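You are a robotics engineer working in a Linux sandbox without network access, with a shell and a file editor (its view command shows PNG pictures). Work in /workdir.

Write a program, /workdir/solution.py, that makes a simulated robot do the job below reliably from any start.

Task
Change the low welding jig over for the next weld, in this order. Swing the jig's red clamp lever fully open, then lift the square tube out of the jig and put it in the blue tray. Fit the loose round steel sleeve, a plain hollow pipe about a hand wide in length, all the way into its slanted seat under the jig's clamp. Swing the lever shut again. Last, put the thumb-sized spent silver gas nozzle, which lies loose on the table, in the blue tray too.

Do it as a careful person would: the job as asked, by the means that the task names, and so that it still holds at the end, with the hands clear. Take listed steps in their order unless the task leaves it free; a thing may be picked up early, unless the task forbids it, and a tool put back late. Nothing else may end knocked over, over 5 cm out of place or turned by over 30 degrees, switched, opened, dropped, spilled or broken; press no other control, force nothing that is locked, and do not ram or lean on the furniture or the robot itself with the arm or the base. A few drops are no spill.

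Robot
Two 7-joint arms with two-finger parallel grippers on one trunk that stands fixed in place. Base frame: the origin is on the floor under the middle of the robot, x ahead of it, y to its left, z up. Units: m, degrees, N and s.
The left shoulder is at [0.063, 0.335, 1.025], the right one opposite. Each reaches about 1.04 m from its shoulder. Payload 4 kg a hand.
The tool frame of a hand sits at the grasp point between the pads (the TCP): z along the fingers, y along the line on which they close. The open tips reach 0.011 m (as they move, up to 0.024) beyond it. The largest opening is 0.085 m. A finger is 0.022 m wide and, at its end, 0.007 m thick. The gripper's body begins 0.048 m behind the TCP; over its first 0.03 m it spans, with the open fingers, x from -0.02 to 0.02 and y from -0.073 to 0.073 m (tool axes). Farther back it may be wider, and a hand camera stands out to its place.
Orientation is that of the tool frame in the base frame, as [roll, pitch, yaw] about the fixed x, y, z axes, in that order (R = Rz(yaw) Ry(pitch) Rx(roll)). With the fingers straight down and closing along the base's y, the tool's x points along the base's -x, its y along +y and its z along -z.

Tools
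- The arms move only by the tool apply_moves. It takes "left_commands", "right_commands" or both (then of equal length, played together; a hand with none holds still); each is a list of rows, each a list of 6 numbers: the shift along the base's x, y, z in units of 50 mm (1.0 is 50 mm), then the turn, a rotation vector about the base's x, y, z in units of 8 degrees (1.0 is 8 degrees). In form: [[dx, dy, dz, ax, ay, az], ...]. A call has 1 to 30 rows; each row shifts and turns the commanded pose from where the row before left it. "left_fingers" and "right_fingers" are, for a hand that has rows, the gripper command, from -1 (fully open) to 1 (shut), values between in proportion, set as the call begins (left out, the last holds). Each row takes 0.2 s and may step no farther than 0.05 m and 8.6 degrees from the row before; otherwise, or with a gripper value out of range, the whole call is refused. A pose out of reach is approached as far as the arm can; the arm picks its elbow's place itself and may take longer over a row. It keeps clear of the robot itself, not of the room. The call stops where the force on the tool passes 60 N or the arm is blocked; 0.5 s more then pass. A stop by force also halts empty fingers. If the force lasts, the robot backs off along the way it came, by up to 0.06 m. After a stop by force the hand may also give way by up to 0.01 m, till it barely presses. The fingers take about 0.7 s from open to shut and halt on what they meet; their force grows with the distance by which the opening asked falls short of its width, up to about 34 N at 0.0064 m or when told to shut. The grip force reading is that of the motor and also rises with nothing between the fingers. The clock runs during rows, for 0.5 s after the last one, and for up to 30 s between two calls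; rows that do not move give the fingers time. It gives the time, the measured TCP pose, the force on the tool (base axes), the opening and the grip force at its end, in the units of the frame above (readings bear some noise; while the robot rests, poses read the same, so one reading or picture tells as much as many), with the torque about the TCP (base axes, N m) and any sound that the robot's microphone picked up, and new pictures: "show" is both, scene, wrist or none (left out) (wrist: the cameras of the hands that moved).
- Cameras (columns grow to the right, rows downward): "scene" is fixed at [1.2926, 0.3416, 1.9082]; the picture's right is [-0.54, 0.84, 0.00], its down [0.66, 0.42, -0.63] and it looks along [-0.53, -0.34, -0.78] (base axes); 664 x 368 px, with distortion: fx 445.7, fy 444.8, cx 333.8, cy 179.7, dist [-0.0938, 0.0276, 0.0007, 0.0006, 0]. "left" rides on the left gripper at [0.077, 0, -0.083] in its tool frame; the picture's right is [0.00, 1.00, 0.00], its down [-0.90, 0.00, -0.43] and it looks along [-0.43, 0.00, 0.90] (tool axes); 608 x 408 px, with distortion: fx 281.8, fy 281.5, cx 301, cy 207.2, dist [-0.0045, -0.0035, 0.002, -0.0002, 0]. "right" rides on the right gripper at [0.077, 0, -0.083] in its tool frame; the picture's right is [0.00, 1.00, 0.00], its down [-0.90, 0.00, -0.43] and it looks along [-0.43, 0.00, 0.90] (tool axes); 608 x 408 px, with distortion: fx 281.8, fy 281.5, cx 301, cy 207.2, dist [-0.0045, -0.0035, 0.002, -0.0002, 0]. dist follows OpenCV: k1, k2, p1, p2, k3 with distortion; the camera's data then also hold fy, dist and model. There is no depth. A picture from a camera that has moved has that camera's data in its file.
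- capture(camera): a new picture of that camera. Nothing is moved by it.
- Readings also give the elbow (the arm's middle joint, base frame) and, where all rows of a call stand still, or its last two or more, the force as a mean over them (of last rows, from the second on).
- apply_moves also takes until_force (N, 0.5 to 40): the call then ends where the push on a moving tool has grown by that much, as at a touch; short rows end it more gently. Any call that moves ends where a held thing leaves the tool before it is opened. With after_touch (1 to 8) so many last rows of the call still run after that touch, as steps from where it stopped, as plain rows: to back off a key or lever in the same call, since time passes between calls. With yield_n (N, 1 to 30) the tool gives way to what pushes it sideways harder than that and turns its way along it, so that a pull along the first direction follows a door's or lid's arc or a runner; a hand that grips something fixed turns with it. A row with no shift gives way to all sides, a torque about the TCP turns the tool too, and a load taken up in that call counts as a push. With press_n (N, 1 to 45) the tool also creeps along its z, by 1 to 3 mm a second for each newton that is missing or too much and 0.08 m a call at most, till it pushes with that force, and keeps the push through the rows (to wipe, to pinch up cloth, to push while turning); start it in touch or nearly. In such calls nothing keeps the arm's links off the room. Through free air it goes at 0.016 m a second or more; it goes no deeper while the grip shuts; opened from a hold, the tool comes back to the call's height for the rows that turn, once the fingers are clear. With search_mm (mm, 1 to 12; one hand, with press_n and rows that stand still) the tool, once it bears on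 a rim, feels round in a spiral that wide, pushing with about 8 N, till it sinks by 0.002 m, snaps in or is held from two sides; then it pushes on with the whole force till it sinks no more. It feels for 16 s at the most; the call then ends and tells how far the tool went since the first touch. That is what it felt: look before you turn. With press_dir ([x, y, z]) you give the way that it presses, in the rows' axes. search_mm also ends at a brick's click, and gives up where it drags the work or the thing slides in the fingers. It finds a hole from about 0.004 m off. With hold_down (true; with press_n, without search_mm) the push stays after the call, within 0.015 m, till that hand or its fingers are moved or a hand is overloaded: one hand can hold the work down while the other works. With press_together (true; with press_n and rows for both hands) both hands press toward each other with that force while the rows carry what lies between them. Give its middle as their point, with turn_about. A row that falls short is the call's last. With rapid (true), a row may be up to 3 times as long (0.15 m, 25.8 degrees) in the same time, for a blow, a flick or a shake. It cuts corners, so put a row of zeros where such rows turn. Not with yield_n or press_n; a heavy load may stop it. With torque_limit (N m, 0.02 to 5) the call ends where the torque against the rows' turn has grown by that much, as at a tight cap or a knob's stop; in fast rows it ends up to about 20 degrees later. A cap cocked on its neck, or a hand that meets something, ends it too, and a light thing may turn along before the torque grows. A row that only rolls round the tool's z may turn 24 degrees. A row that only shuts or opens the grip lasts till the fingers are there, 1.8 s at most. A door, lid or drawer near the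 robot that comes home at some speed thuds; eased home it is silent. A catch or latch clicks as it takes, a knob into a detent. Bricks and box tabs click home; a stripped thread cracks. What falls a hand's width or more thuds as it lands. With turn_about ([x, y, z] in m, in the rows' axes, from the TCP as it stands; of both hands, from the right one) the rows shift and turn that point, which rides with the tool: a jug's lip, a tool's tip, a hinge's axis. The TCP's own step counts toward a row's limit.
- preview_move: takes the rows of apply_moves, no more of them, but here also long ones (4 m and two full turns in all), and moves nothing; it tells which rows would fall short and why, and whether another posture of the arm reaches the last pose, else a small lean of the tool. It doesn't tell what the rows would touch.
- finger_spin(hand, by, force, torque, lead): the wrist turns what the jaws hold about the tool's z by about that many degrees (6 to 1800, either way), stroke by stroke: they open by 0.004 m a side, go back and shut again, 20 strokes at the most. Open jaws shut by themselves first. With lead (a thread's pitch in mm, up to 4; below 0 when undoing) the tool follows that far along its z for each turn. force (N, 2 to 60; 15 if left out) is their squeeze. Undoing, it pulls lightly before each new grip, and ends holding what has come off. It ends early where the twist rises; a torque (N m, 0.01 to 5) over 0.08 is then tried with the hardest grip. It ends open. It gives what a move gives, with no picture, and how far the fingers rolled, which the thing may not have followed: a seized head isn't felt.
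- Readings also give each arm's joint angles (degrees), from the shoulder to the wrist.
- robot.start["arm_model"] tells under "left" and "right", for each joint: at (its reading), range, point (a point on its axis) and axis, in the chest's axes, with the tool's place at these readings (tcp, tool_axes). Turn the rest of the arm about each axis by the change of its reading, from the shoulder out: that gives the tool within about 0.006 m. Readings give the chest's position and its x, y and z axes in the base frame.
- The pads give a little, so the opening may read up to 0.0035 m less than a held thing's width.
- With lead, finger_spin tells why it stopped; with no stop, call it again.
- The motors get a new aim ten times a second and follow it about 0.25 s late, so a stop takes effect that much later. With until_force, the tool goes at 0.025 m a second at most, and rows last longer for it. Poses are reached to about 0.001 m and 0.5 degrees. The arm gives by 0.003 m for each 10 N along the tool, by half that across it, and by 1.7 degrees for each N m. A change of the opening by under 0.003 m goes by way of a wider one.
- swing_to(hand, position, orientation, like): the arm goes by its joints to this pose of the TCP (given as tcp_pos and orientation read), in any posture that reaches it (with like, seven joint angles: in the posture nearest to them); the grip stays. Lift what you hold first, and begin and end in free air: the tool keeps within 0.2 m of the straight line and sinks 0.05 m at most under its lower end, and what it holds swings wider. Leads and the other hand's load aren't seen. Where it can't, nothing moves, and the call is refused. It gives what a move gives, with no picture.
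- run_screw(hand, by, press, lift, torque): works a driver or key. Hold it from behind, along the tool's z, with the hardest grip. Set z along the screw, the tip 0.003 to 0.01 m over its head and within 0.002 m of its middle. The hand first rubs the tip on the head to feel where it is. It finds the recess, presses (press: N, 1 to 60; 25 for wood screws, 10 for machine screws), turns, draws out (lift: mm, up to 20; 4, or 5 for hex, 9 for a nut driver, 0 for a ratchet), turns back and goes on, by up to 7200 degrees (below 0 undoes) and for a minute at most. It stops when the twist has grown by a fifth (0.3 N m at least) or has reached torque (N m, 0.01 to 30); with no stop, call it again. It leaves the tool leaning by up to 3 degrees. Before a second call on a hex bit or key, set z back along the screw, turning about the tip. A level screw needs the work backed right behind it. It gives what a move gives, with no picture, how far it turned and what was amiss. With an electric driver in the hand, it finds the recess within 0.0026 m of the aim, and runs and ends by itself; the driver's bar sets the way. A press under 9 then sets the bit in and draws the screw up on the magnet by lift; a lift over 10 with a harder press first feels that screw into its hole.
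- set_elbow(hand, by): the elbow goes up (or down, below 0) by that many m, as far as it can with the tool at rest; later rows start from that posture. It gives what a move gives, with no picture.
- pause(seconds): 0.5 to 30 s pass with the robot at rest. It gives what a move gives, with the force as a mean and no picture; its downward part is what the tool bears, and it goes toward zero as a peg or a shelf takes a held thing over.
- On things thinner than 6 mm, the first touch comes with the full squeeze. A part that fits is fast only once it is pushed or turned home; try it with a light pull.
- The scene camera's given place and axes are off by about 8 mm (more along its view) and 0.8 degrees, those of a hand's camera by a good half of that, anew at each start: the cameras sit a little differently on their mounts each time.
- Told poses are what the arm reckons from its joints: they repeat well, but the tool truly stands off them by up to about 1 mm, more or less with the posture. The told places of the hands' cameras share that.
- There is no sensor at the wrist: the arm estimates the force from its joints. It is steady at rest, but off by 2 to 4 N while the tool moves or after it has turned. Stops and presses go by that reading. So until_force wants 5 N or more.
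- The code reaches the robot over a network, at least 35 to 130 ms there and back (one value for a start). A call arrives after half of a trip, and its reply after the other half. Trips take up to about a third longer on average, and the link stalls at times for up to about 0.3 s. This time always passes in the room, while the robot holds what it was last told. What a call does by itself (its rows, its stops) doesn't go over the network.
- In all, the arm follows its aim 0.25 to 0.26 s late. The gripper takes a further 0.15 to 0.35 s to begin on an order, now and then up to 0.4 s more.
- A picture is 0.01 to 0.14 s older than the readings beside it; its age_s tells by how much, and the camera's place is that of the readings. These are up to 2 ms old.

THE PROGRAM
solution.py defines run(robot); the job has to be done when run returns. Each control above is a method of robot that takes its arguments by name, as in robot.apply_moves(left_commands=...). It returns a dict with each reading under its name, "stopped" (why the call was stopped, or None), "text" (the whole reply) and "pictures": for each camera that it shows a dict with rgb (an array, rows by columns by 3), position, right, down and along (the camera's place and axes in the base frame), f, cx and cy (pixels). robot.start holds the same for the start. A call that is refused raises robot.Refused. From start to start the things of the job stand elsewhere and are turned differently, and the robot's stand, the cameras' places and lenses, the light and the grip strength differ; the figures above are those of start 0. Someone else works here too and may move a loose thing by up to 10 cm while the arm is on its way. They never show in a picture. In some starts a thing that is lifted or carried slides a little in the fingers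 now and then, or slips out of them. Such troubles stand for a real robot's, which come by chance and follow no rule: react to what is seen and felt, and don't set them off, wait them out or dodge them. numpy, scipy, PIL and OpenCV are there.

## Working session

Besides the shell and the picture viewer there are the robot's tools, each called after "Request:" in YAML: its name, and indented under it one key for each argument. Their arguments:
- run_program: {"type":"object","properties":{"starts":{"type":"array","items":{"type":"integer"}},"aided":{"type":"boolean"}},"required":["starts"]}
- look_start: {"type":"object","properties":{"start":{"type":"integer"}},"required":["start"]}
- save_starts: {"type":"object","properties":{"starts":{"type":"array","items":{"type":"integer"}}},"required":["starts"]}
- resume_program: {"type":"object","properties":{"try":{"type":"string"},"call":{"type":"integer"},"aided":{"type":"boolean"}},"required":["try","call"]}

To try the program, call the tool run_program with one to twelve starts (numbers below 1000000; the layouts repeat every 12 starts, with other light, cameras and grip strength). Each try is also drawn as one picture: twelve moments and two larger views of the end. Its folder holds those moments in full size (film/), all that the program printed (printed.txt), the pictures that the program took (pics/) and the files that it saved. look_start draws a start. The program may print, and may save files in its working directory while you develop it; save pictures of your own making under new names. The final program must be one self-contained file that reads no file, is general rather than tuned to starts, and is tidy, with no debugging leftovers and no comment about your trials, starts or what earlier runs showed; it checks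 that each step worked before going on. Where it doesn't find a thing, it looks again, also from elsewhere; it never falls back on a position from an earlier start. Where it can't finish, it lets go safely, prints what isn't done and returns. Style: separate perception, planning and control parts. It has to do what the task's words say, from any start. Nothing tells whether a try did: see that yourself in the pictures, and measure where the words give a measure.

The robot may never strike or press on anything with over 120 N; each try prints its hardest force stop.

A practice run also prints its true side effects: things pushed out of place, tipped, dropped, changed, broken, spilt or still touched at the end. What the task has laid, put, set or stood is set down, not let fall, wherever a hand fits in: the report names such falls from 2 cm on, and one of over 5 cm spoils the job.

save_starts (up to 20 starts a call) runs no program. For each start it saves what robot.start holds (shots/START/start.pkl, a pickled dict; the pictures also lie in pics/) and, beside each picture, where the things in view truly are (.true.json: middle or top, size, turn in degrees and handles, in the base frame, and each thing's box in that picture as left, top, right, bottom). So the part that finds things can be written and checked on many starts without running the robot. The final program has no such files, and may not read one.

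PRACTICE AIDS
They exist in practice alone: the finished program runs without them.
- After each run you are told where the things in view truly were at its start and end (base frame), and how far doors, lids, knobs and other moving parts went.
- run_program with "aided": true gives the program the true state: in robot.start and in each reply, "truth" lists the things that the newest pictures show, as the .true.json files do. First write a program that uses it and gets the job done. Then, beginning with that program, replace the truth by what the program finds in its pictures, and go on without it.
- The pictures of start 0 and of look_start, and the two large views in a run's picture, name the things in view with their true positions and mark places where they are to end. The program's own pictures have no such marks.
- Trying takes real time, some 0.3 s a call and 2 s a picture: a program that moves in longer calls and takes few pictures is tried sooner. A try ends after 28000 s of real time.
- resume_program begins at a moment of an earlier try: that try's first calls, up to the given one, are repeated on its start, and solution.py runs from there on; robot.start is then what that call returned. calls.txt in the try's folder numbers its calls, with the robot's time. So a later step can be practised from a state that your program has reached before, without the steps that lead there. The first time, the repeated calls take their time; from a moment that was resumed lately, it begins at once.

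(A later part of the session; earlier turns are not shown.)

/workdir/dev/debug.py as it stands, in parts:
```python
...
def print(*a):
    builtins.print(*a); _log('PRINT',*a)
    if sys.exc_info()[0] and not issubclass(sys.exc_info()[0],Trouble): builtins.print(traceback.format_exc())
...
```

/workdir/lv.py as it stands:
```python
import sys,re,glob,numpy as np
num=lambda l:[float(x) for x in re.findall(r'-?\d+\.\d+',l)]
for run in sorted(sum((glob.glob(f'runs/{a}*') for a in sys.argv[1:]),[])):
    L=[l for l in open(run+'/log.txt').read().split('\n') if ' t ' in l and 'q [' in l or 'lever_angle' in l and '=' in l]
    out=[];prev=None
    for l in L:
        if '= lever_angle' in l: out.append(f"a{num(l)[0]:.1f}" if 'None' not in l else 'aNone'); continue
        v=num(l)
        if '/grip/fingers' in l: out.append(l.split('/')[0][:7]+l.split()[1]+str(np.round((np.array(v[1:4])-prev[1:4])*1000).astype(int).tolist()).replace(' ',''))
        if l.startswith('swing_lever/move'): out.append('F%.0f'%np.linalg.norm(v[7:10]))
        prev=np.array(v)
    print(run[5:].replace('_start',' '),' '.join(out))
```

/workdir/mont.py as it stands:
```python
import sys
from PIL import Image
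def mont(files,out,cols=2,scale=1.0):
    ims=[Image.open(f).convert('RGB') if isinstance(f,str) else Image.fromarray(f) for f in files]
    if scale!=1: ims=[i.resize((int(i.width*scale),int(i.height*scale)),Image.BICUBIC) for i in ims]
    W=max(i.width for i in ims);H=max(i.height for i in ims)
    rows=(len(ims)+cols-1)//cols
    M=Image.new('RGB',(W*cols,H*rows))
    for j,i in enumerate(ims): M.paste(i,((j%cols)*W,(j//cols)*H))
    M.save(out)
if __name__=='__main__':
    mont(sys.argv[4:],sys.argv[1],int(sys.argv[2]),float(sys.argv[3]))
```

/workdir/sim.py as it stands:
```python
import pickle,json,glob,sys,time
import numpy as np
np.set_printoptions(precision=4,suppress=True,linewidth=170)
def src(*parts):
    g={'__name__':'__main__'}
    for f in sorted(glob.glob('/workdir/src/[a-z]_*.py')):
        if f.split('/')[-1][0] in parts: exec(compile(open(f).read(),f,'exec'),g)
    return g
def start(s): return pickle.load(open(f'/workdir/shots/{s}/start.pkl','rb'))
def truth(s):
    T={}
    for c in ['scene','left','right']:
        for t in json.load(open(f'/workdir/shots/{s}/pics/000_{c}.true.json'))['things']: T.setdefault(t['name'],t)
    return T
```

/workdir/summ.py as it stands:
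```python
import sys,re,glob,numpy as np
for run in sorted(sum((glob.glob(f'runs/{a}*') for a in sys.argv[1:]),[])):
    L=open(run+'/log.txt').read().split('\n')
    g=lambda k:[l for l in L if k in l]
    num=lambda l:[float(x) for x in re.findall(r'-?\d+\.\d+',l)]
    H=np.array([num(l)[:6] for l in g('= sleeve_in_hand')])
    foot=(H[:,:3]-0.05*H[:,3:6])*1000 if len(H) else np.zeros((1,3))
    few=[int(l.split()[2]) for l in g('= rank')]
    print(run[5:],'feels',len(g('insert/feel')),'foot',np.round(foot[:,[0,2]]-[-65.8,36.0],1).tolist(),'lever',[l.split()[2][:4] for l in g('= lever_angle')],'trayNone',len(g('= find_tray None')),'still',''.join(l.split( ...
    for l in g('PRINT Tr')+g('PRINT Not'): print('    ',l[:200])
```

Request:
run_program:
  starts: [1,2,3,5,6,7,12,16]

```text
start 1: the program ran to its end; ended at 449 s after 142 calls; force stops 0; side effects: none; picture: runs/011_start1/film.png
truly, at the start (base frame, m): jig clamp lever middle [0.736, -0.072, 0.947], turned to -0.0 degrees (shut 0.0, open 55.0); square tube middle [0.736, 0.111, 0.817], turned -90.0 degrees; tube tray middle [0.324, 0.304, 0.72], turned -95.0 degrees; round sleeve middle [0.439, -0.273, 0.755], turned -22.0 degrees; sleeve seat top [0.736, -0.039, 0.786], turned -90.0 degrees; spent gas nozzle middle [0.658, 0.185, 0.715], turned -109.0 degrees; right spatter screen middle [0.816, -0.214, 1.041], turned 180.0 degrees; jig clamp arm middle [0.736, -0.034, 0.873], turned to 0.0 degrees (shut -1.0, open 97.0); nut middle [0.514, 0.032, 0.709], turned -80.0 degrees; wire offcut middle [0.572, 0.182, 0.707], turned -90.0 degrees; wire offcut middle [0.577, 0.099, 0.707], turned -90.0 degrees; wire offcut middle [0.567, -0.014, 0.707], turned -90.0 degrees
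truly, at the end (base frame, m): jig clamp lever middle [0.736, -0.113, 0.925], turned to 55.0 degrees (shut 0.0, open 55.0); square tube middle [0.369, 0.298, 0.729], turned -95.0 degrees; tube tray middle [0.324, 0.304, 0.72], turned -95.0 degrees; round sleeve middle [0.474, -0.193, 0.741], turned 48.0 degrees; sleeve seat top [0.736, -0.039, 0.786], turned -90.0 degrees; spent gas nozzle middle [0.658, 0.185, 0.715], turned -109.0 degrees
truly, parts that move: jig clamp lever turns from 0 (shut) to 55 (open) degrees: -0 at the start, -0 to 55 on the way, 55 at the end; jig clamp arm turns from -1 (shut) to 97 (open) degrees: 0 at the start, 0 to 95 on the way, 95 at the end; torch trigger turns from 0 (shut) to 8 (open) degrees: -0 at the start, -0 to -0 on the way, -0 at the end; side clamp lever turns from 0 (shut) to 110 (open) degrees: -0 at the start, -0 to -0 on the way, -0 at the end; side clamp ram slides from -1 (shut) to 51 (open) mm: -0 at the start, -0 to -0 on the way, -0 at the end
fault: ('drop', 'sleeve', 2, 0.3)
Trouble with 'fit the sleeve into its seat': the sleeve left the fingers
Trouble with 'fit the sleeve into its seat': the sleeve was not found
Not done: fit the sleeve into its seat; swing the lever shut; put the gas nozzle in the tray

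start 2: the program ran to its end; ended at 438 s after 185 calls; force stops 0; side effects: none; picture: runs/011_start2/film.png
truly, at the start (base frame, m): jig clamp lever middle [0.886, -0.122, 0.947], turned to -0.0 degrees (shut 0.0, open 55.0); square tube middle [0.886, 0.06, 0.817], turned -90.0 degrees; tube tray middle [0.51, 0.17, 0.72], turned -90.0 degrees; round sleeve middle [0.592, -0.074, 0.755], turned -102.0 degrees; sleeve seat top [0.886, -0.089, 0.786], turned -90.0 degrees; spent gas nozzle middle [0.808, 0.135, 0.715], turned -109.0 degrees
truly, at the end (base frame, m): jig clamp lever middle [0.886, -0.122, 0.947], turned to 0.0 degrees (shut 0.0, open 55.0); square tube middle [0.558, 0.168, 0.729], turned -90.0 degrees; tube tray middle [0.51, 0.17, 0.72], turned -90.0 degrees; round sleeve middle [0.886, -0.055, 0.823], turned 34.0 degrees; sleeve seat top [0.886, -0.089, 0.786], turned -90.0 degrees; spent gas nozzle middle [0.465, 0.167, 0.719], turned -108.0 degrees
truly, parts that move: jig clamp lever turns from 0 (shut) to 55 (open) degrees: -0 at the start, -0 to 55 on the way, 0 at the end; jig clamp arm turns from -1 (shut) to 97 (open) degrees: 0 at the start, 0 to 95 on the way, -0 at the end; side clamp lever turns from 0 (shut) to 110 (open) degrees: -0 at the start, -0 to -0 on the way, -0 at the end; torch trigger turns from 0 (shut) to 8 (open) degrees: -0 at the start, -0 to -0 on the way, -0 at the end; side clamp ram slides from -1 (shut) to 51 (open) mm: -0 at the start, -0 to -0 on the way, -0 at the end
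fault: ('drop', 'sleeve', 1, 0.9)
Trouble with 'fit the sleeve into its seat': the sleeve left the fingers
The jig is changed over.

start 3: the program ran to its end; ended at 431 s after 189 calls; force stops 0; side effects: none; picture: runs/011_start3/film.png
truly, at the start (base frame, m): jig clamp lever middle [0.886, -0.122, 0.947], turned to -0.0 degrees (shut 0.0, open 55.0); square tube middle [0.886, 0.06, 0.817], turned -90.0 degrees; tube tray middle [0.484, 0.205, 0.72], turned -95.0 degrees; round sleeve middle [0.482, -0.193, 0.755], turned 37.0 degrees; sleeve seat top [0.886, -0.089, 0.786], turned -90.0 degrees; spent gas nozzle middle [0.808, 0.135, 0.715], turned -109.0 degrees; nut middle [0.664, -0.018, 0.709], turned -80.0 degrees
truly, at the end (base frame, m): jig clamp lever middle [0.886, -0.122, 0.947], turned to -0.0 degrees (shut 0.0, open 55.0); square tube middle [0.435, 0.209, 0.729], turned -95.0 degrees; tube tray middle [0.484, 0.205, 0.72], turned -95.0 degrees; round sleeve middle [0.886, -0.055, 0.823], turned 109.0 degrees; sleeve seat top [0.886, -0.089, 0.786], turned -90.0 degrees; spent gas nozzle middle [0.53, 0.2, 0.719], turned -108.0 degrees
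truly, parts that move: jig clamp lever turns from 0 (shut) to 55 (open) degrees: -0 at the start, -0 to 55 on the way, -0 at the end; jig clamp arm turns from -1 (shut) to 97 (open) degrees: 0 at the start, 0 to 95 on the way, -0 at the end; torch trigger turns from 0 (shut) to 8 (open) degrees: -0 at the start, -0 to -0 on the way, -0 at the end; side clamp lever turns from 0 (shut) to 110 (open) degrees: -0 at the start, -0 to -0 on the way, -0 at the end; side clamp ram slides from -1 (shut) to 51 (open) mm: -0 at the start, -0 to -0 on the way, -0 at the end
fault: ('drop', 'sleeve', 1, 0.2)
Trouble with 'fit the sleeve into its seat': the sleeve left the fingers
The jig is changed over.

start 5: the program ran to its end; ended at 438 s after 189 calls; force stops 0; side effects: none; picture: runs/011_start5/film.png
truly, at the start (base frame, m): jig clamp lever middle [0.886, -0.172, 0.947], turned to -0.0 degrees (shut 0.0, open 55.0); square tube middle [0.886, 0.011, 0.817], turned -90.0 degrees; tube tray middle [0.51, 0.12, 0.72], turned -90.0 degrees; round sleeve middle [0.417, -0.329, 0.755], turned 5.0 degrees; sleeve seat top [0.886, -0.139, 0.786], turned -90.0 degrees; spent gas nozzle middle [0.808, 0.085, 0.715], turned -109.0 degrees
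truly, at the end (base frame, m): jig clamp lever middle [0.886, -0.172, 0.947], turned to -0.0 degrees (shut 0.0, open 55.0); square tube middle [0.564, 0.121, 0.729], turned -90.0 degrees; tube tray middle [0.51, 0.12, 0.72], turned -90.0 degrees; round sleeve middle [0.886, -0.105, 0.823], turned -134.0 degrees; sleeve seat top [0.886, -0.139, 0.786], turned -90.0 degrees; spent gas nozzle middle [0.468, 0.12, 0.719], turned -108.0 degrees
truly, parts that move: jig clamp lever turns from 0 (shut) to 55 (open) degrees: -0 at the start, -0 to 55 on the way, -0 at the end; jig clamp arm turns from -1 (shut) to 97 (open) degrees: 0 at the start, 0 to 95 on the way, -0 at the end; torch trigger turns from 0 (shut) to 8 (open) degrees: -0 at the start, -0 to -0 on the way, -0 at the end; side clamp ram slides from -1 (shut) to 51 (open) mm: -0 at the start, -0 to -0 on the way, -0 at the end; side clamp lever turns from 0 (shut) to 110 (open) degrees: -0 at the start, -0 to -0 on the way, -0 at the end
fault: ('drop', 'sleeve', 2, 0.1)
Trouble with 'fit the sleeve into its seat': the sleeve left the fingers
The jig is changed over.

start 6: the program ran to its end; ended at 395 s after 177 calls; force stops 0; side effects: none; picture: runs/011_start6/film.png
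truly, at the start (base frame, m): jig clamp lever middle [0.836, -0.172, 0.947], turned to -0.0 degrees (shut 0.0, open 55.0); square tube middle [0.836, 0.01, 0.817], turned -90.0 degrees; tube tray middle [0.46, 0.12, 0.72], turned -90.0 degrees; round sleeve middle [0.565, -0.256, 0.755], turned 62.0 degrees; sleeve seat top [0.836, -0.139, 0.786], turned -90.0 degrees; spent gas nozzle middle [0.758, 0.085, 0.715], turned -109.0 degrees
truly, at the end (base frame, m): jig clamp lever middle [0.836, -0.172, 0.947], turned to -0.0 degrees (shut 0.0, open 55.0); square tube middle [0.408, 0.12, 0.729], turned -90.0 degrees; tube tray middle [0.46, 0.12, 0.72], turned -90.0 degrees; round sleeve middle [0.836, -0.105, 0.823], turned 113.0 degrees; sleeve seat top [0.836, -0.139, 0.786], turned -90.0 degrees; spent gas nozzle middle [0.505, 0.117, 0.719], turned -108.0 degrees
truly, parts that move: jig clamp lever turns from 0 (shut) to 55 (open) degrees: -0 at the start, -0 to 55 on the way, -0 at the end; jig clamp arm turns from -1 (shut) to 97 (open) degrees: 0 at the start, 0 to 95 on the way, -0 at the end; torch trigger turns from 0 (shut) to 8 (open) degrees: -0 at the start, -0 to -0 on the way, -0 at the end; side clamp lever turns from 0 (shut) to 110 (open) degrees: -0 at the start, -0 to -0 on the way, -0 at the end; side clamp ram slides from -1 (shut) to 51 (open) mm: -0 at the start, -0 to -0 on the way, -0 at the end
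fault: ('off', 'nozzle', (0.03, 0.02, 0), True)
Trouble with 'put the gas nozzle in the tray': no hand found a clear way
The jig is changed over.

start 7: the program ran to its end; ended at 442 s after 190 calls; force stops 0; side effects: spare nozzle was dropped, not set down; spent gas nozzle was let fall 6 cm into its place; picture: runs/011_start7/film.png
truly, at the start (base frame, m): jig clamp lever middle [0.836, -0.122, 0.947], turned to -0.0 degrees (shut 0.0, open 55.0); square tube middle [0.836, 0.06, 0.817], turned -90.0 degrees; tube tray middle [0.458, 0.258, 0.72], turned 93.0 degrees; round sleeve middle [0.474, -0.048, 0.755], turned -27.0 degrees; sleeve seat top [0.836, -0.089, 0.786], turned -90.0 degrees; spent gas nozzle middle [0.758, 0.135, 0.715], turned -109.0 degrees
truly, at the end (base frame, m): jig clamp lever middle [0.836, -0.122, 0.947], turned to 0.0 degrees (shut 0.0, open 55.0); square tube middle [0.507, 0.276, 0.729], turned -88.0 degrees; tube tray middle [0.458, 0.258, 0.72], turned 93.0 degrees; round sleeve middle [0.837, -0.055, 0.823], turned -33.0 degrees; sleeve seat top [0.836, -0.089, 0.786], turned -90.0 degrees; spent gas nozzle middle [0.629, 0.202, 0.715], turned -116.0 degrees
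truly, parts that move: jig clamp lever turns from 0 (shut) to 55 (open) degrees: -0 at the start, -0 to 55 on the way, 0 at the end; jig clamp arm turns from -1 (shut) to 97 (open) degrees: 0 at the start, 0 to 95 on the way, -0 at the end; side clamp ram slides from -1 (shut) to 51 (open) mm: -0 at the start, -0 to -0 on the way, -0 at the end; side clamp lever turns from 0 (shut) to 110 (open) degrees: -0 at the start, -0 to -0 on the way, -0 at the end; torch trigger turns from 0 (shut) to 8 (open) degrees: -0 at the start, -0 to -0 on the way, -0 at the end
fault: ('drop', 'nozzle', 2, 0.4)
Trouble with 'put the gas nozzle in the tray': the gas nozzle left the fingers
Trouble with 'put the gas nozzle in the tray': no hand found a clear way
Trouble with 'put the gas nozzle in the tray': no hand found a clear way
Trouble with 'put the gas nozzle in the tray': no hand found a clear way
Trouble with 'put the gas nozzle in the tray': no hand found a clear way
Not done: put the gas nozzle in the tray

start 12: the program ran to its end; ended at 350 s after 155 calls; force stops 0; side effects: none; picture: runs/011_start12/film.png
truly, at the start (base frame, m): jig clamp lever middle [0.936, -0.172, 0.947], turned to -0.0 degrees (shut 0.0, open 55.0); square tube middle [0.936, 0.011, 0.817], turned -90.0 degrees; tube tray middle [0.56, 0.12, 0.72], turned -90.0 degrees; round sleeve middle [0.504, -0.376, 0.755], turned 29.0 degrees; sleeve seat top [0.936, -0.139, 0.786], turned -90.0 degrees; spent gas nozzle middle [0.858, 0.085, 0.715], turned -109.0 degrees
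truly, at the end (base frame, m): jig clamp lever middle [0.936, -0.172, 0.947], turned to -0.0 degrees (shut 0.0, open 55.0); square tube middle [0.512, 0.12, 0.729], turned -90.0 degrees; tube tray middle [0.56, 0.12, 0.72], turned -90.0 degrees; round sleeve middle [0.935, -0.105, 0.823], turned 90.0 degrees; sleeve seat top [0.936, -0.139, 0.786], turned -90.0 degrees; spent gas nozzle middle [0.607, 0.119, 0.719], turned -108.0 degrees
truly, parts that move: jig clamp lever turns from 0 (shut) to 55 (open) degrees: -0 at the start, -0 to 55 on the way, -0 at the end; jig clamp arm turns from -1 (shut) to 97 (open) degrees: 0 at the start, 0 to 95 on the way, -0 at the end; torch trigger turns from 0 (shut) to 8 (open) degrees: -0 at the start, -0 to -0 on the way, -0 at the end; side clamp lever turns from 0 (shut) to 110 (open) degrees: -0 at the start, -0 to -0 on the way, -0 at the end; side clamp ram slides from -1 (shut) to 51 (open) mm: -0 at the start, -0 to -0 on the way, -0 at the end
fault: None
The jig is changed over.

start 16: the program ran to its end; ended at 377 s after 157 calls; force stops 0; side effects: none; picture: runs/011_start16/film.png
truly, at the start (base frame, m): jig clamp lever middle [0.836, -0.072, 0.947], turned to -0.0 degrees (shut 0.0, open 55.0); square tube middle [0.836, 0.11, 0.817], turned -90.0 degrees; tube tray middle [0.439, 0.198, 0.72], turned 82.0 degrees; round sleeve middle [0.452, -0.057, 0.755], turned 117.0 degrees; sleeve seat top [0.836, -0.039, 0.786], turned -90.0 degrees; spent gas nozzle middle [0.758, 0.185, 0.715], turned -109.0 degrees
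truly, at the end (base frame, m): jig clamp lever middle [0.836, -0.072, 0.947], turned to 0.0 degrees (shut 0.0, open 55.0); square tube middle [0.488, 0.19, 0.729], turned -98.0 degrees; tube tray middle [0.439, 0.198, 0.72], turned 82.0 degrees; round sleeve middle [0.835, -0.005, 0.823], turned 105.0 degrees; sleeve seat top [0.836, -0.039, 0.786], turned -90.0 degrees; spent gas nozzle middle [0.383, 0.132, 0.719], turned -63.0 degrees
truly, parts that move: jig clamp lever turns from 0 (shut) to 55 (open) degrees: -0 at the start, -0 to 55 on the way, 0 at the end; jig clamp arm turns from -1 (shut) to 97 (open) degrees: 0 at the start, 0 to 95 on the way, -0 at the end; side clamp lever turns from 0 (shut) to 110 (open) degrees: -0 at the start, -0 to -0 on the way, -0 at the end; torch trigger turns from 0 (shut) to 8 (open) degrees: -0 at the start, -0 to -0 on the way, -0 at the end; side clamp ram slides from -1 (shut) to 51 (open) mm: -0 at the start, -0 to -0 on the way, -0 at the end
fault: None
The jig is changed over.
```

```bash
cd /workdir; sed -n '/FAULT/,$p' runs/011_start1/log.txt | cut -c1-330 | head -70
```

```text
FAULT let fall sleeve
fit_sleeve/insert l t 238.4 [0.4561, -0.1423, 0.8463] [154.4, -61.3, -9.6] F [-1.6, -1.7, 1.2] w 0.0853 q [62, 50, 4, 125, -21, -59, -15]  
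fit_sleeve/insert l t 240.4 [0.4561, -0.1423, 0.8463] [154.4, -61.3, -9.6] F [-1.6, -1.8, 1.2] w 0.0 q [62, 50, 4, 125, -21, -59, -15]  
fit_sleeve/insert l t 241.5 [0.4561, -0.1423, 0.8463] [154.4, -61.3, -9.6] F [-1.6, -1.7, 1.3] w 0.0 q [62, 50, 4, 125, -21, -59, -15]  
PRINT Trouble with 'fit the sleeve into its seat': the sleeve left the fingers
get_clear/get_clear/fingers l t 243.0 [0.4561, -0.1423, 0.8463] [154.4, -61.3, -9.6] F [-1.9, -1.5, 1.3] w 0.0201 q [62, 50, 4, 125, -21, -59, -15]  
get_clear/get_clear/feel l t 247.4 [0.3915, -0.0926, 0.8863] [154.4, -61.3, -9.6] F [2.1, 0.5, -0.9] w 0.0201 q [67, 43, 2, 139, -26, -66, -16]  
  = rank 500 (0.265, opt0.00) 0.2s
  = joint_way 1 0.0s
fit_sleeve/locate/seek/look_out/look/begin/go/fingers l t 249.5 [0.3917, -0.093, 0.8866] [154.4, -61.3, -9.6] F [1.7, 0.6, -0.5] w 0.0853 q [67, 42, 2, 139, -26, -65, -16]  
fit_sleeve/locate/seek/look_out/look/begin/go/swing l t 252.0 [0.393, -0.1164, 0.9015] [166.3, -49.0, -29.0] F [2.6, 0.4, -1.8] w 0.0853 q [59, 29, 2, 129, -15, -29, -6]  
fit_sleeve/locate/seek/look_out/look/begin/go/swing l t 254.6 [0.3991, -0.0731, 0.9627] [-179.9, -37.5, -50.3] F [2.6, -0.4, -2.5] w 0.0853 q [49, 16, 0, 119, -3, 8, 3]  
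shot 22 left fit_sleeve/locate/seek/look_out/look
  = find_loose ((0.412, [[0.4687, -0.1982, 0.7222] z[-0.941, 0.339, 0.0] yaw0.0]), (0.345, [[0.5297, -0.1526, 0.7222] z[-0.005, 1.0, 0.0] yaw0.0]), (0.294, [[0.4712, -0.1793, 0.7222] z[-0.997, 0.08, 0.0] yaw0.0]), (0.277, [[0.4858, -0.2046, 0.7222] z[-0.935, 0.355, 0.0] yaw0.0])) 10.5s
  = rank 500 (0.072, opt0.00) 0.1s
  = joint_way 1 0.0s
fit_sleeve/locate/seek/look_out/look/begin/go/swing l t 266.5 [0.3195, -0.0954, 0.9622] [-180.0, -37.4, -58.9] F [4.0, 0.8, -0.7] w 0.0853 q [57, 13, -1, 124, -1, 6, 2]  
shot 23 left fit_sleeve/locate/seek/look_out/look
  = find_loose ((0.350, [[0.4691, -0.1918, 0.7222] z[-0.956, 0.294, 0.0] yaw0.0]), (0.342, [[0.4856, -0.1962, 0.7222] z[-0.95, 0.311, 0.0] yaw0.0]), (0.264, [[0.5326, -0.1615, 0.7222] z[-0.005, 1.0, 0.0] yaw0.0]), (0.261, [[0.5324, -0.1425, 0.7222] z[-0.001, 1.0, 0.0] yaw0.0])) 9.0s
  = rank 500 (0.173, opt0.00) 0.1s
  = joint_way 1 0.0s
fit_sleeve/locate/seek/look_out/look/begin/go/swing l t 278.0 [0.5229, 0.1423, 0.9625] [-179.8, -37.3, -22.8] F [2.8, -0.7, -1.7] w 0.0853 q [22, 13, 0, 123, -6, 7, 7]  
shot 24 left fit_sleeve/locate/seek/look_out/look
  = find_loose ((0.424, [[0.7462, 0.3165, 0.7223] z[0.995, 0.097, 0.0] yaw0.0]), (0.390, [[0.8186, 0.2125, 0.7222] z[-0.003, 1.0, 0.0] yaw0.0]), (0.334, [[0.8179, 0.1944, 0.7223] z[0.024, 1.0, 0.0] yaw0.0]), (0.283, [[0.7816, 0.198, 0.7222] z[-0.011, 1.0, 0.0] yaw0.0])) 11.0s
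  = rank 500 (1.393, opt1.25) 0.2s
  = joint_way 1 0.0s
fit_sleeve/locate/seek/look_out/look/begin/go/swing l t 292.1 [0.3917, 0.1964, 0.9759] [-180.0, -12.5, -22.6] F [4.4, -1.5, -1.6] w 0.0853 q [23, 3, 2, 119, -1, 45, 2]  
shot 25 left fit_sleeve/locate/seek/look_out/look
  = find_loose ((0.314, [[0.1677, 0.2621, 0.7222] z[-0.0, 1.0, 0.0] yaw0.0]), (0.284, [[0.1683, 0.3859, 0.7223] z[0.006, 1.0, 0.0] yaw0.0]), (0.283, [[0.1678, 0.175, 0.7222] z[-0.004, 1.0, 0.0] yaw0.0]), (0.281, [[0.1677, 0.226, 0.7222] z[0.001, 1.0, 0.0] yaw0.0])) 12.2s
  = rank 500 (0.178, opt0.00) 0.1s
  = joint_way 1 0.0s
fit_sleeve/locate/seek/look_out/look/begin/go/swing l t 307.5 [0.7903, 0.104, 0.9615] [-179.8, -37.2, -17.7] F [2.6, -0.8, 0.4] w 0.0853 q [17, 43, 0, 70, -1, 30, 1]  
shot 26 left fit_sleeve/locate/seek/look_out/look
  = find_loose ((0.310, [[1.0293, 0.1516, 0.7223] z[1.0, -0.02, 0.0] yaw0.0]), (0.304, [[0.7611, 0.0217, 0.7222] z[-0.001, 1.0, 0.0] yaw0.0]), (0.303, [[0.8708, -0.1277, 0.7222] z[-0.984, 0.178, 0.0] yaw0.0]), (0.286, [[0.8266, -0.1272, 0.7222] z[-0.991, 0.132, 0.0] yaw0.0])) 10.1s
  = rank 500 (0.189, opt0.00) 0.2s
  = joint_way 1 0.0s
fit_sleeve/locate/seek/look_out/look/begin/go/swing l t 321.0 [0.567, 0.4141, 0.9617] [179.8, -37.7, 8.8] F [4.2, -1.4, -1.8] w 0.0853 q [-11, 15, -1, 121, -6, 6, 7]  
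shot 27 left fit_sleeve/locate/seek/look_out/look
  = find_loose ((0.332, [[0.7482, 0.3155, 0.7222] z[0.994, 0.106, 0.0] yaw0.0]), (0.320, [[0.6788, 0.4525, 0.7222] z[0.571, 0.821, 0.0] yaw0.0]), (0.304, [[0.5559, 0.3361, 0.7222] z[0.655, 0.756, 0.0] yaw0.0]), (0.294, [[0.5726, 0.3551, 0.7222] z[0.67, 0.742, 0.0] yaw0.0])) 9.7s
  = rank 500 (1.005, opt0.60) 0.1s
  = joint_way 1 0.0s
fit_sleeve/locate/seek/look_out/look/begin/go/swing l t 333.1 [0.3394, 0.5661, 0.9757] [179.9, -25.5, 39.3] F [5.0, -1.4, 0.0] w 0.0853 q [-32, -3, 9, 130, -1, 27, 2]  
shot 28 left fit_sleeve/locate/seek/look_out/look
  = find_loose ((0.315, [[0.3059, 0.4675, 0.7222] z[-0.997, 0.078, 0.0] yaw0.0]), (0.306, [[0.5462, 0.5521, 0.7223] z[1.0, 0.009, 0.0] yaw0.0]), (0.272, [[0.5656, 0.3778, 0.7222] z[0.67, 0.742, 0.0] yaw0.0]), (0.269, [[0.2003, 0.4207, 0.7222] z[0.087, 0.996, 0.0] yaw0.0])) 10.2s
  = rank 500 (1.106, opt0.60) 0.1s
  = joint_way 1 0.0s
fit_sleeve/locate/seek/look_out/look/begin/go/swing l t 346.9 [0.4849, 0.302, 0.9567] [-173.2, -28.0, 6.8] F [3.3, -0.3, -1.3] w 0.0853 q [21, 9, 6, 124, 35, 28, -52]  
fit_sleeve/locate/seek/look_out/look/begin/go/swing l t 350.4 [0.3587, -0.0969, 0.9552] [179.9, -41.3, -25.3] F [3.7, 0.7, -1.0] w 0.0853 q [74, 20, 3, 117, 69, 29, -104]  
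shot 29 left fit_sleeve/locate/seek/look_out/look
  = find_loose ((0.342, [[0.4683, -0.1942, 0.7222] z[-0.963, 0.27, 0.0] yaw0.0]), (0.331, [[0.5329, -0.1532, 0.7222] z[-0.003, 1.0, 0.0] yaw0.0]), (0.323, [[0.4884, -0.1999, 0.7222] z[-0.957, 0.291, 0.0] yaw0.0]), (0.271, [[0.6541, -0.1487, 0.7222] z[1.0, 0.001, 0.0] yaw0.0])) 8.5s
  = rank 492 (0.767, opt0.60) 0.1s
  = joint_way 1 0.0s
fit_sleeve/locate/seek/look_out/look/begin/go/swing l t 360.3 [0.2763, -0.1121, 0.9556] [-180.0, -41.5, -33.8] F [3.3, 0.0, -0.8] w 0.0853 q [82, 18, 0, 122, 73, 31, -110]  
shot 30 left fit_sleeve/locate/seek/look_out/look
  = find_loose ((0.354, [[0.4722, -0.191, 0.7222] z[-0.957, 0.291, 0.0] yaw0.0]), (0.313, [[0.5047, -0.2007, 0.7222] z[-0.958, 0.287, 0.0] yaw0.0]), (0.306, [[0.482, -0.2092, 0.7222] z[-0.965, 0.261, 0.0] yaw0.0]), (0.283, [[0.5367, -0.1504, 0.7222] z[-0.003, 1.0, 0.0] yaw0.0])) 9.2s
  = rank 500 (0.860, opt0.60) 0.1s
  = joint_way 1 0.0s
fit_sleeve/locate/seek/look_out/look/begin/go/swing l t 371.6 [0.4994, 0.1038, 0.9557] [179.8, -41.6, 2.6] F [3.4, 0.4, -0.8] w 0.0853 q [56, 18, 14, 122, 70, 26, -107]  
shot 31 left fit_sleeve/locate/seek/look_out/look
  = find_loose ((0.471, [[0.7486, 0.3176, 0.7222] z[0.996, 0.092, 0.0] yaw0.0]), (0.328, [[0.5682, 0.2921, 0.7223] z[0.997, 0.075, 0.0] yaw0.0]), (0.324, [[0.7982, 0.2151, 0.7222] z[-0.02, 1.0, 0.0] yaw0.0]), (0.295, [[0.5448, 0.2596, 0.7222] z[0.99, 0.144, 0.0] yaw0.0])) 10.2s
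  = rank 444 (2.284, opt2.00) 0.1s
  = joint_way 1 0.0s
fit_sleeve/locate/seek/look_out/look/begin/go/swing l t 384.9 [0.2803, 0.1419, 0.9547] [-179.9, -41.6, 37.2] F [2.4, 1.2, -0.5] w 0.0853 q [82, 16, 4, 124, 39, 67, -141]  
shot 32 left fit_sleeve/locate/seek/look_out/look
  = find_loose ((0.388, [[0.5747, 0.2952, 0.7222] z[0.998, 0.058, 0.0] yaw0.0]), (0.331, [[0.1955, 0.325, 0.7222] z[0.001, 1.0, 0.0] yaw0.0]), (0.324, [[0.1757, 0.1956, 0.7222] z[0.005, 1.0, 0.0] yaw0.0]), (0.305, [[0.1756, 0.1721, 0.7222] z[0.002, 1.0, 0.0] yaw0.0])) 10.7s
  = rank 474 (0.895, opt0.60) 0.1s
  = joint_way 1 0.0s
fit_sleeve/locate/seek/look_out/look/begin/go/swing l t 398.4 [0.6926, 0.0542, 0.9804] [-180.0, -53.3, 7.6] F [1.7, 0.2, -0.6] w 0.0853 q [48, 37, 16, 93, 70, 28, -104]  
shot 33 left fit_sleeve/locate/seek/look_out/look
  = find_loose ((0.302, [[0.8653, -0.1267, 0.7222] z[1.0, -0.014, 0.0] yaw0.0]), (0.279, [[1.0758, 0.2873, 0.7222] z[-0.69, 0.724, 0.0] yaw0.0]), (0.254, [[1.0866, -0.115, 0.7537] z[0.0, 0.0, 1.0] yaw0.0]), (0.247, [[1.0241, 0.1527, 0.7222] z[1.0, -0.005, 0.0] yaw0.0])) 11.0s
```

```bash
cd /workdir; sed -n '/FAULT/,$p' runs/011_start7/log.txt | cut -c1-300 | head -50; echo; sed -n '/FAULT/,$p' runs/011_start6/log.txt | cut -c1-250 | head -24
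```

```text
FAULT let fall gas nozzle
stow_nozzle/stow l t 353.7 [0.6159, 0.1924, 0.8033] [179.8, -14.6, -35.7] F [-0.4, -1.1, 0.7] w 0.0851 q [4, 44, -10, 94, 2, 30, 24]  
stow_nozzle/stow l t 355.9 [0.6159, 0.1924, 0.8033] [179.8, -14.6, -35.7] F [-0.5, -1.0, 0.5] w 0.0 q [4, 44, -10, 94, 2, 30, 24]  
stow_nozzle/stow l t 356.9 [0.6159, 0.1924, 0.8033] [179.8, -14.6, -35.7] F [-0.6, -0.9, 0.7] w 0.0 q [4, 44, -10, 94, 2, 30, 24]  
PRINT Trouble with 'put the gas nozzle in the tray': the gas nozzle left the fingers
get_clear/get_clear/fingers l t 358.3 [0.6159, 0.1924, 0.8033] [179.8, -14.6, -35.7] F [-0.6, -1.0, 0.6] w 0.02 q [4, 44, -10, 94, 2, 30, 24]  
get_clear/get_clear/feel l t 362.7 [0.5971, 0.2051, 0.8906] [179.9, -14.6, -35.7] F [0.7, -0.1, -1.9] w 0.02 q [1, 34, -12, 94, 1, 40, 24]  
  = rank 500 (0.237, opt0.00) 0.3s
  = joint_way 1 0.0s
stow_nozzle/stow/locate/seek/look_out/look/begin/go/fingers l t 364.8 [0.5972, 0.2051, 0.8908] [179.8, -14.6, -35.7] F [0.6, -0.4, -1.6] w 0.0851 q [1, 34, -12, 93, 1, 40, 24]  
stow_nozzle/stow/locate/seek/look_out/look/begin/go/swing l t 367.3 [0.5292, 0.2153, 0.9633] [180.0, -37.5, -14.4] F [1.7, 1.4, -0.3] w 0.0851 q [11, 11, -3, 126, -2, 6, 3]  
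shot 31 left stow_nozzle/stow/locate/seek/look_out/look
  = find_loose ((0.825, [[0.6289, 0.1994, 0.7164] z[-0.914, 0.407, 0.0] yaw0.0]), (0.687, [[0.8149, 0.2744, 0.7164] z[-0.866, 0.5, 0.0] yaw0.0]), (0.486, [[0.7119, 0.2424, 0.7164] z[0.978, 0.208, 0.0] yaw0.0]), (0.422, [[0.8089, 0.1124, 0.7164] z[-0.309, 0.951, 0.0] yaw0.0])) 0.8s
  = rank 500 (1.124, opt0.60) 0.2s
  = joint_way 2 0.3s
stow_nozzle/stow/locate/seek/look_out/look/begin/go/swing l t 372.3 [0.5941, 0.2804, 0.8549] [-175.6, -35.0, -52.4] F [-0.6, 1.2, 0.3] w 0.0851 q [-41, 45, -46, 110, 9, 13, 54]  
stow_nozzle/stow/locate/seek/look_out/look/begin/go/swing l t 375.2 [0.5407, 0.3191, 0.8415] [-179.8, -65.8, -53.7] F [0.2, 2.3, 0.1] w 0.0851 q [-75, 81, -66, 118, -1, 12, 99]  
shot 32 left stow_nozzle/stow/locate/seek/look_out/look
  = find_loose ((0.863, [[0.6299, 0.2014, 0.7164] z[-0.914, 0.407, 0.0] yaw0.0])) 0.1s
  = pin_down [[0.6299, 0.2014, 0.7164] z[-0.914, 0.407, 0.0] yaw0.0] 0.1s
  = rank 0  0.0s
  = rank 500 (0.451, opt0.00) 0.3s
  = joint_way 1 0.0s
stow_nozzle/stow/pick/begin/park/go/swing l t 378.6 [0.3979, 0.4296, 0.8762] [158.6, -32.3, -35.6] F [0.2, 0.9, 0.1] w 0.0851 q [-64, 35, -26, 114, -26, 52, 102]  
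stow_nozzle/stow/pick/begin/park/go/swing l t 381.4 [0.3498, 0.4054, 1.2089] [-179.9, -55.5, -35.0] F [0.0, 1.6, -0.5] w 0.0851 q [-53, -11, 13, 111, -52, 93, 104]  
  = rank 0  0.0s
PRINT Trouble with 'put the gas nozzle in the tray': no hand found a clear way
  = rank 500 (0.402, opt0.00) 0.3s
  = joint_way 1 0.0s
stow_nozzle/stow/locate/seek/look_out/look/begin/go/swing l t 384.9 [0.4422, 0.3876, 1.0265] [171.3, -27.4, -10.6] F [0.2, 0.6, 1.0] w 0.0851 q [-32, 1, -5, 117, -31, 50, 58]  
stow_nozzle/stow/locate/seek/look_out/look/begin/go/swing l t 388.0 [0.5425, 0.2217, 0.9638] [179.9, -37.5, -13.2] F [0.2, 1.5, -0.2] w 0.0851 q [14, 12, 3, 124, -13, 6, 13]  
shot 33 left stow_nozzle/stow/locate/seek/look_out/look
  = find_loose ((0.816, [[0.6279, 0.2004, 0.7164] z[-0.914, 0.407, 0.0] yaw0.0]), (0.747, [[0.8169, 0.2734, 0.7164] z[-0.866, 0.5, 0.0] yaw0.0]), (0.443, [[0.6659, 0.2714, 0.7164] z[0.407, 0.914, 0.0] yaw0.0]), (0.430, [[0.7099, 0.2414, 0.7164] z[0.978, 0.208, 0.0] yaw0.0])) 0.8s
  = rank 500 (1.091, opt0.60) 0.2s
  = joint_way 2 0.3s
stow_nozzle/stow/locate/seek/look_out/look/begin/go/swing l t 392.1 [0.5665, 0.1801, 0.8741] [174.2, -31.7, -39.4] F [0.0, 1.1, 0.2] w 0.0851 q [-20, 36, -34, 112, -14, 15, 50]  
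stow_nozzle/stow/locate/seek/look_out/look/begin/go/swing l t 395.3 [0.5389, 0.3202, 0.8414] [-179.7, -65.5, -53.7] F [0.4, 1.0, -0.6] w 0.0851 q [-76, 81, -66, 118, 2, 11, 97]  
shot 34 left stow_nozzle/stow/locate/seek/look_out/look
  = find_loose ((0.851, [[0.6299, 0.2014, 0.7164] z[-0.914, 0.407, 0.0] yaw0.0])) 0.1s
  = pin_down [[0.6299, 0.2014, 0.7164] z[-0.914, 0.407, 0.0] yaw0.0] 0.1s
  = rank 0  0.0s
  = rank 500 (0.450, opt0.00) 0.3s
  = joint_way 1 0.0s
stow_nozzle/stow/pick/begin/park/go/swing l t 398.8 [0.3926, 0.431, 0.8732] [158.5, -31.3, -35.8] F [-0.9, 0.0, -0.1] w 0.0851 q [-64, 35, -26, 114, -25, 52, 100]  
stow_nozzle/stow/pick/begin/park/go/swing l t 401.6 [0.3508, 0.4059, 1.2092] [-179.7, -55.7, -35.3] F [0.1, 1.2, 0.2] w 0.0851 q [-53, -11, 14, 111, -52, 93, 105]  
  = rank 0  0.0s
PRINT Trouble with 'put the gas nozzle in the tray': no hand found a clear way
  = rank 500 (0.403, opt0.00) 0.2s
  = joint_way 1 0.0s
stow_nozzle/stow/locate/seek/look_out/look/begin/go/swing l t 404.9 [0.4426, 0.3881, 1.0259] [171.1, -27.4, -10.8] F [-1.1, 2.9, 1.0] w 0.0851 q [-25, 1, 2, 117, -32, 50, 59]  

FAULT off ('off', 'nozzle', (0.03, 0.02, 0), True)
  = rank 0  0.0s
  = rank 500 (0.529, opt0.00) 0.2s
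  = joint_way 1 0.0s
stow_nozzle/stow/pick/begin/park/go/swing l t 330.2 [0.5908, 0.3472, 1.1104] [-149.2, -72.4, -74.5] F [-1.4, 0.6, -0.5] w 0.0851 q [-38, 22, -4, 113, 93, -70, -38]  
stow_nozzle/stow/pick/begin/park/go/swing l t 333.0 [0.3503, 0.4058, 1.2096] [-179.9, -55.5, -35.0] F [-0.6, 1.4, 1.0] w 0.0851 q [-52, -11, 15, 110, 129, -93, -76]  
  = rank 0  0.0s
PRINT Trouble with 'put the gas nozzle in the tray': no hand found a clear way
  = rank 500 (0.456, opt0.00) 0.2s
  = joint_way 1 0.0s
stow_nozzle/stow/locate/seek/look_out/look/begin/go/swing l t 336.2 [0.611, 0.4375, 1.3152] [-106.0, -65.9, -92.9] F [-0.6, 1.3, -1.4] w 0.0851 q [-36, 4, 2, 104, 86, -56, -50]  
stow_nozzle/stow/locate/seek/look_out/look/begin/go/swing l t 339.2 [0.7675, 0.3882, 1.2271] [-128.1, -70.8, -55.2] F [-1.9, 1.0, 1.3] w 0.0851 q [-7, 18, 3, 98, 41, -18, -22]  
stow_nozzle/stow/locate/seek/look_out/look/begin/go/swing l t 342.0 [0.6997, 0.1316, 0.9632] [-179.6, -37.6, -17.7] F [-1.1, 1.4, -0.3] w 0.0851 q [16, 32, -1, 92, 2, 18, -1]  
shot 30 left stow_nozzle/stow/locate/seek/look_out/look
  = find_loose ((0.631, [[0.7553, 0.0823, 0.7151] z[-0.951, 0.309, 0.0] yaw0.0]), (0.607, [[0.8363, -0.0937, 0.7151] z[0.5, 0.866, 0.0] yaw0.0]), (0.581, [[0.8413, 0.0663, 0.7151] z[-0.208, 0.978, 0.0] yaw0.0]), (0.558, [[0.8403, 0.0933, 0.7151] z[0.
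  = rank 500 (0.378, opt0.00) 0.2s
  = joint_way 1 0.0s
stow_nozzle/stow/locate/seek/look_out/look/begin/go/swing l t 345.4 [0.7284, 0.2177, 0.8593] [-166.9, -45.9, -38.3] F [-1.2, 0.5, -0.4] w 0.0851 q [-3, 44, -11, 104, 27, -14, 2]  
stow_nozzle/stow/locate/seek/look_out/look/begin/go/swing l t 347.8 [0.6497, 0.1871, 0.8398] [-179.7, -65.4, -45.3] F [-0.7, -0.1, -1.2] w 0.0851 q [-23, 56, -20, 116, 57, -46, 1]  
shot 31 left stow_nozzle/stow/locate/seek/look_out/look
  = find_loose ((0.712, [[0.7563, 0.0833, 0.7151] z[-0.951, 0.309, 0.0] yaw0.0]), (0.145, [[0.7713, 0.1063, 0.7151] z[-0.978, 0.208, 0.0] yaw0.0])) 0.1s
  = pin_down [[0.7563, 0.0833, 0.7151] z[-0.951, 0.309, 0.0] yaw0.0] 0.1s
  = rank 415 (1.300, opt0.10) 0.8s
  = joint_way 2 0.2s
```

View /workdir/runs/011_start1/film.png

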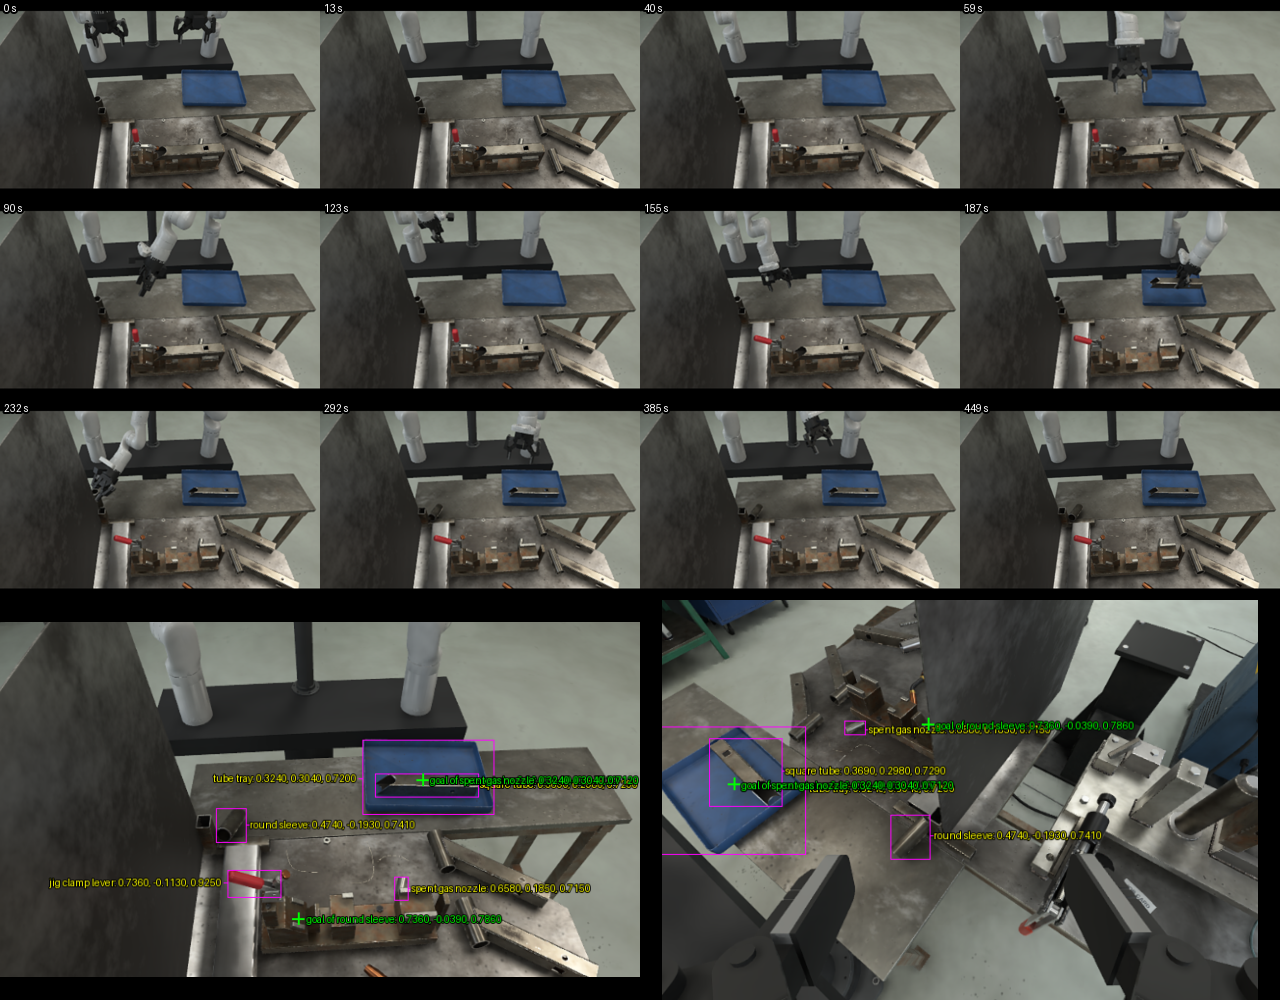

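```bash
cd /workdir; cat pdev.py | head -50; python - <<'E'
import json,glob
print(sorted(glob.glob('/workdir/shots/7/*')+glob.glob('/workdir/shots/7/pics/*')))
E
```

```text
import pickle,glob,cv2
from sim import *
from mont import mont
g=src('a','b','c'); globals().update({k:v for k,v in g.items() if not k.startswith('__')})
RUNS=sorted(glob.glob('runs/00[56]*'))
def shots(run): return pickle.load(open(run+'/shots.pkl','rb'))
def view(s,mounts): return View(s['pic'],s['camera'],mounts,s['width'] if s['camera']!='scene' else None)
def tagged(S,tag,mounts,cam=None): return [view(s,mounts) for s in S if s['tag']==tag and cam in(None,s['camera'])]
def tr(s,name):
    for t in s['truth']:
        if t['name']==name: return t
def true_jig(S): return pose(np.array(next(tr(s,'jig clamp lever') for s in S if tr(s,'jig clamp lever'))['pivot'])-LEVER_PIVOT)
def yaw(T): return np.degrees(np.arctan2(T[1,0],T[0,0]))
def draw(v,items,s=2,crop=None):
    im=cv2.resize((255*v.rgb**0.7*np.where(v.usable,1,0.5)[...,None]+np.where(v.usable,0,40)[...,None]*np.array([1,0,1])).astype('uint8'),None,fx=s,fy=s,interpolation=cv2.INTER_CUBIC)
    for k,(model,at) in enumerate(items):
        _,u,t=v.trace(model,inverse(v.at)@at)
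        for a,b in zip(u,t):
            if np.abs(a).max()<2000: cv2.line(im,tuple((((a-1.2*b)+.5)*s*16-8).astype(int)),tuple((((a+1.2*b)+.5)*s*16-8).astype(int)),(0,255,0) if k==0 else (255,60,60),1,cv2.LINE_AA,4)
    if crop:
        c=(v.project(items[0][1][:3,3])*s).astype(int); im=np.pad(im,((crop,crop),(crop,crop),(0,0))); c=np.clip(c,0,[im.shape[1]-2*crop,im.shape[0]-2*crop]); im=im[c[1]:c[1]+2*crop,c[0]:c[0]+2*crop]
    return im
['/workdir/shots/7/pics', '/workdir/shots/7/pics/000_left.json', '/workdir/shots/7/pics/000_left.png', '/workdir/shots/7/pics/000_left.true.json', '/workdir/shots/7/pics/000_right.json', '/workdir/shots/7/pics/000_right.png', '/workdir/shots/7/pics/000_right.true.json', '/workdir/shots/7/pics/000_scene.json', '/workdir/shots/7/pics/000_scene.png', '/workdir/shots/7/pics/000_scene.true.json', '/workdir/shots/7/start.pkl']
```

```bash
cd /workdir; python summ.py runs/011 2>&1 | cut -c1-220 | head -40; python ins.py runs/011 | cut -c1-200; python lv.py runs/011 | cut -c1-200
```

```text
(no output)
```

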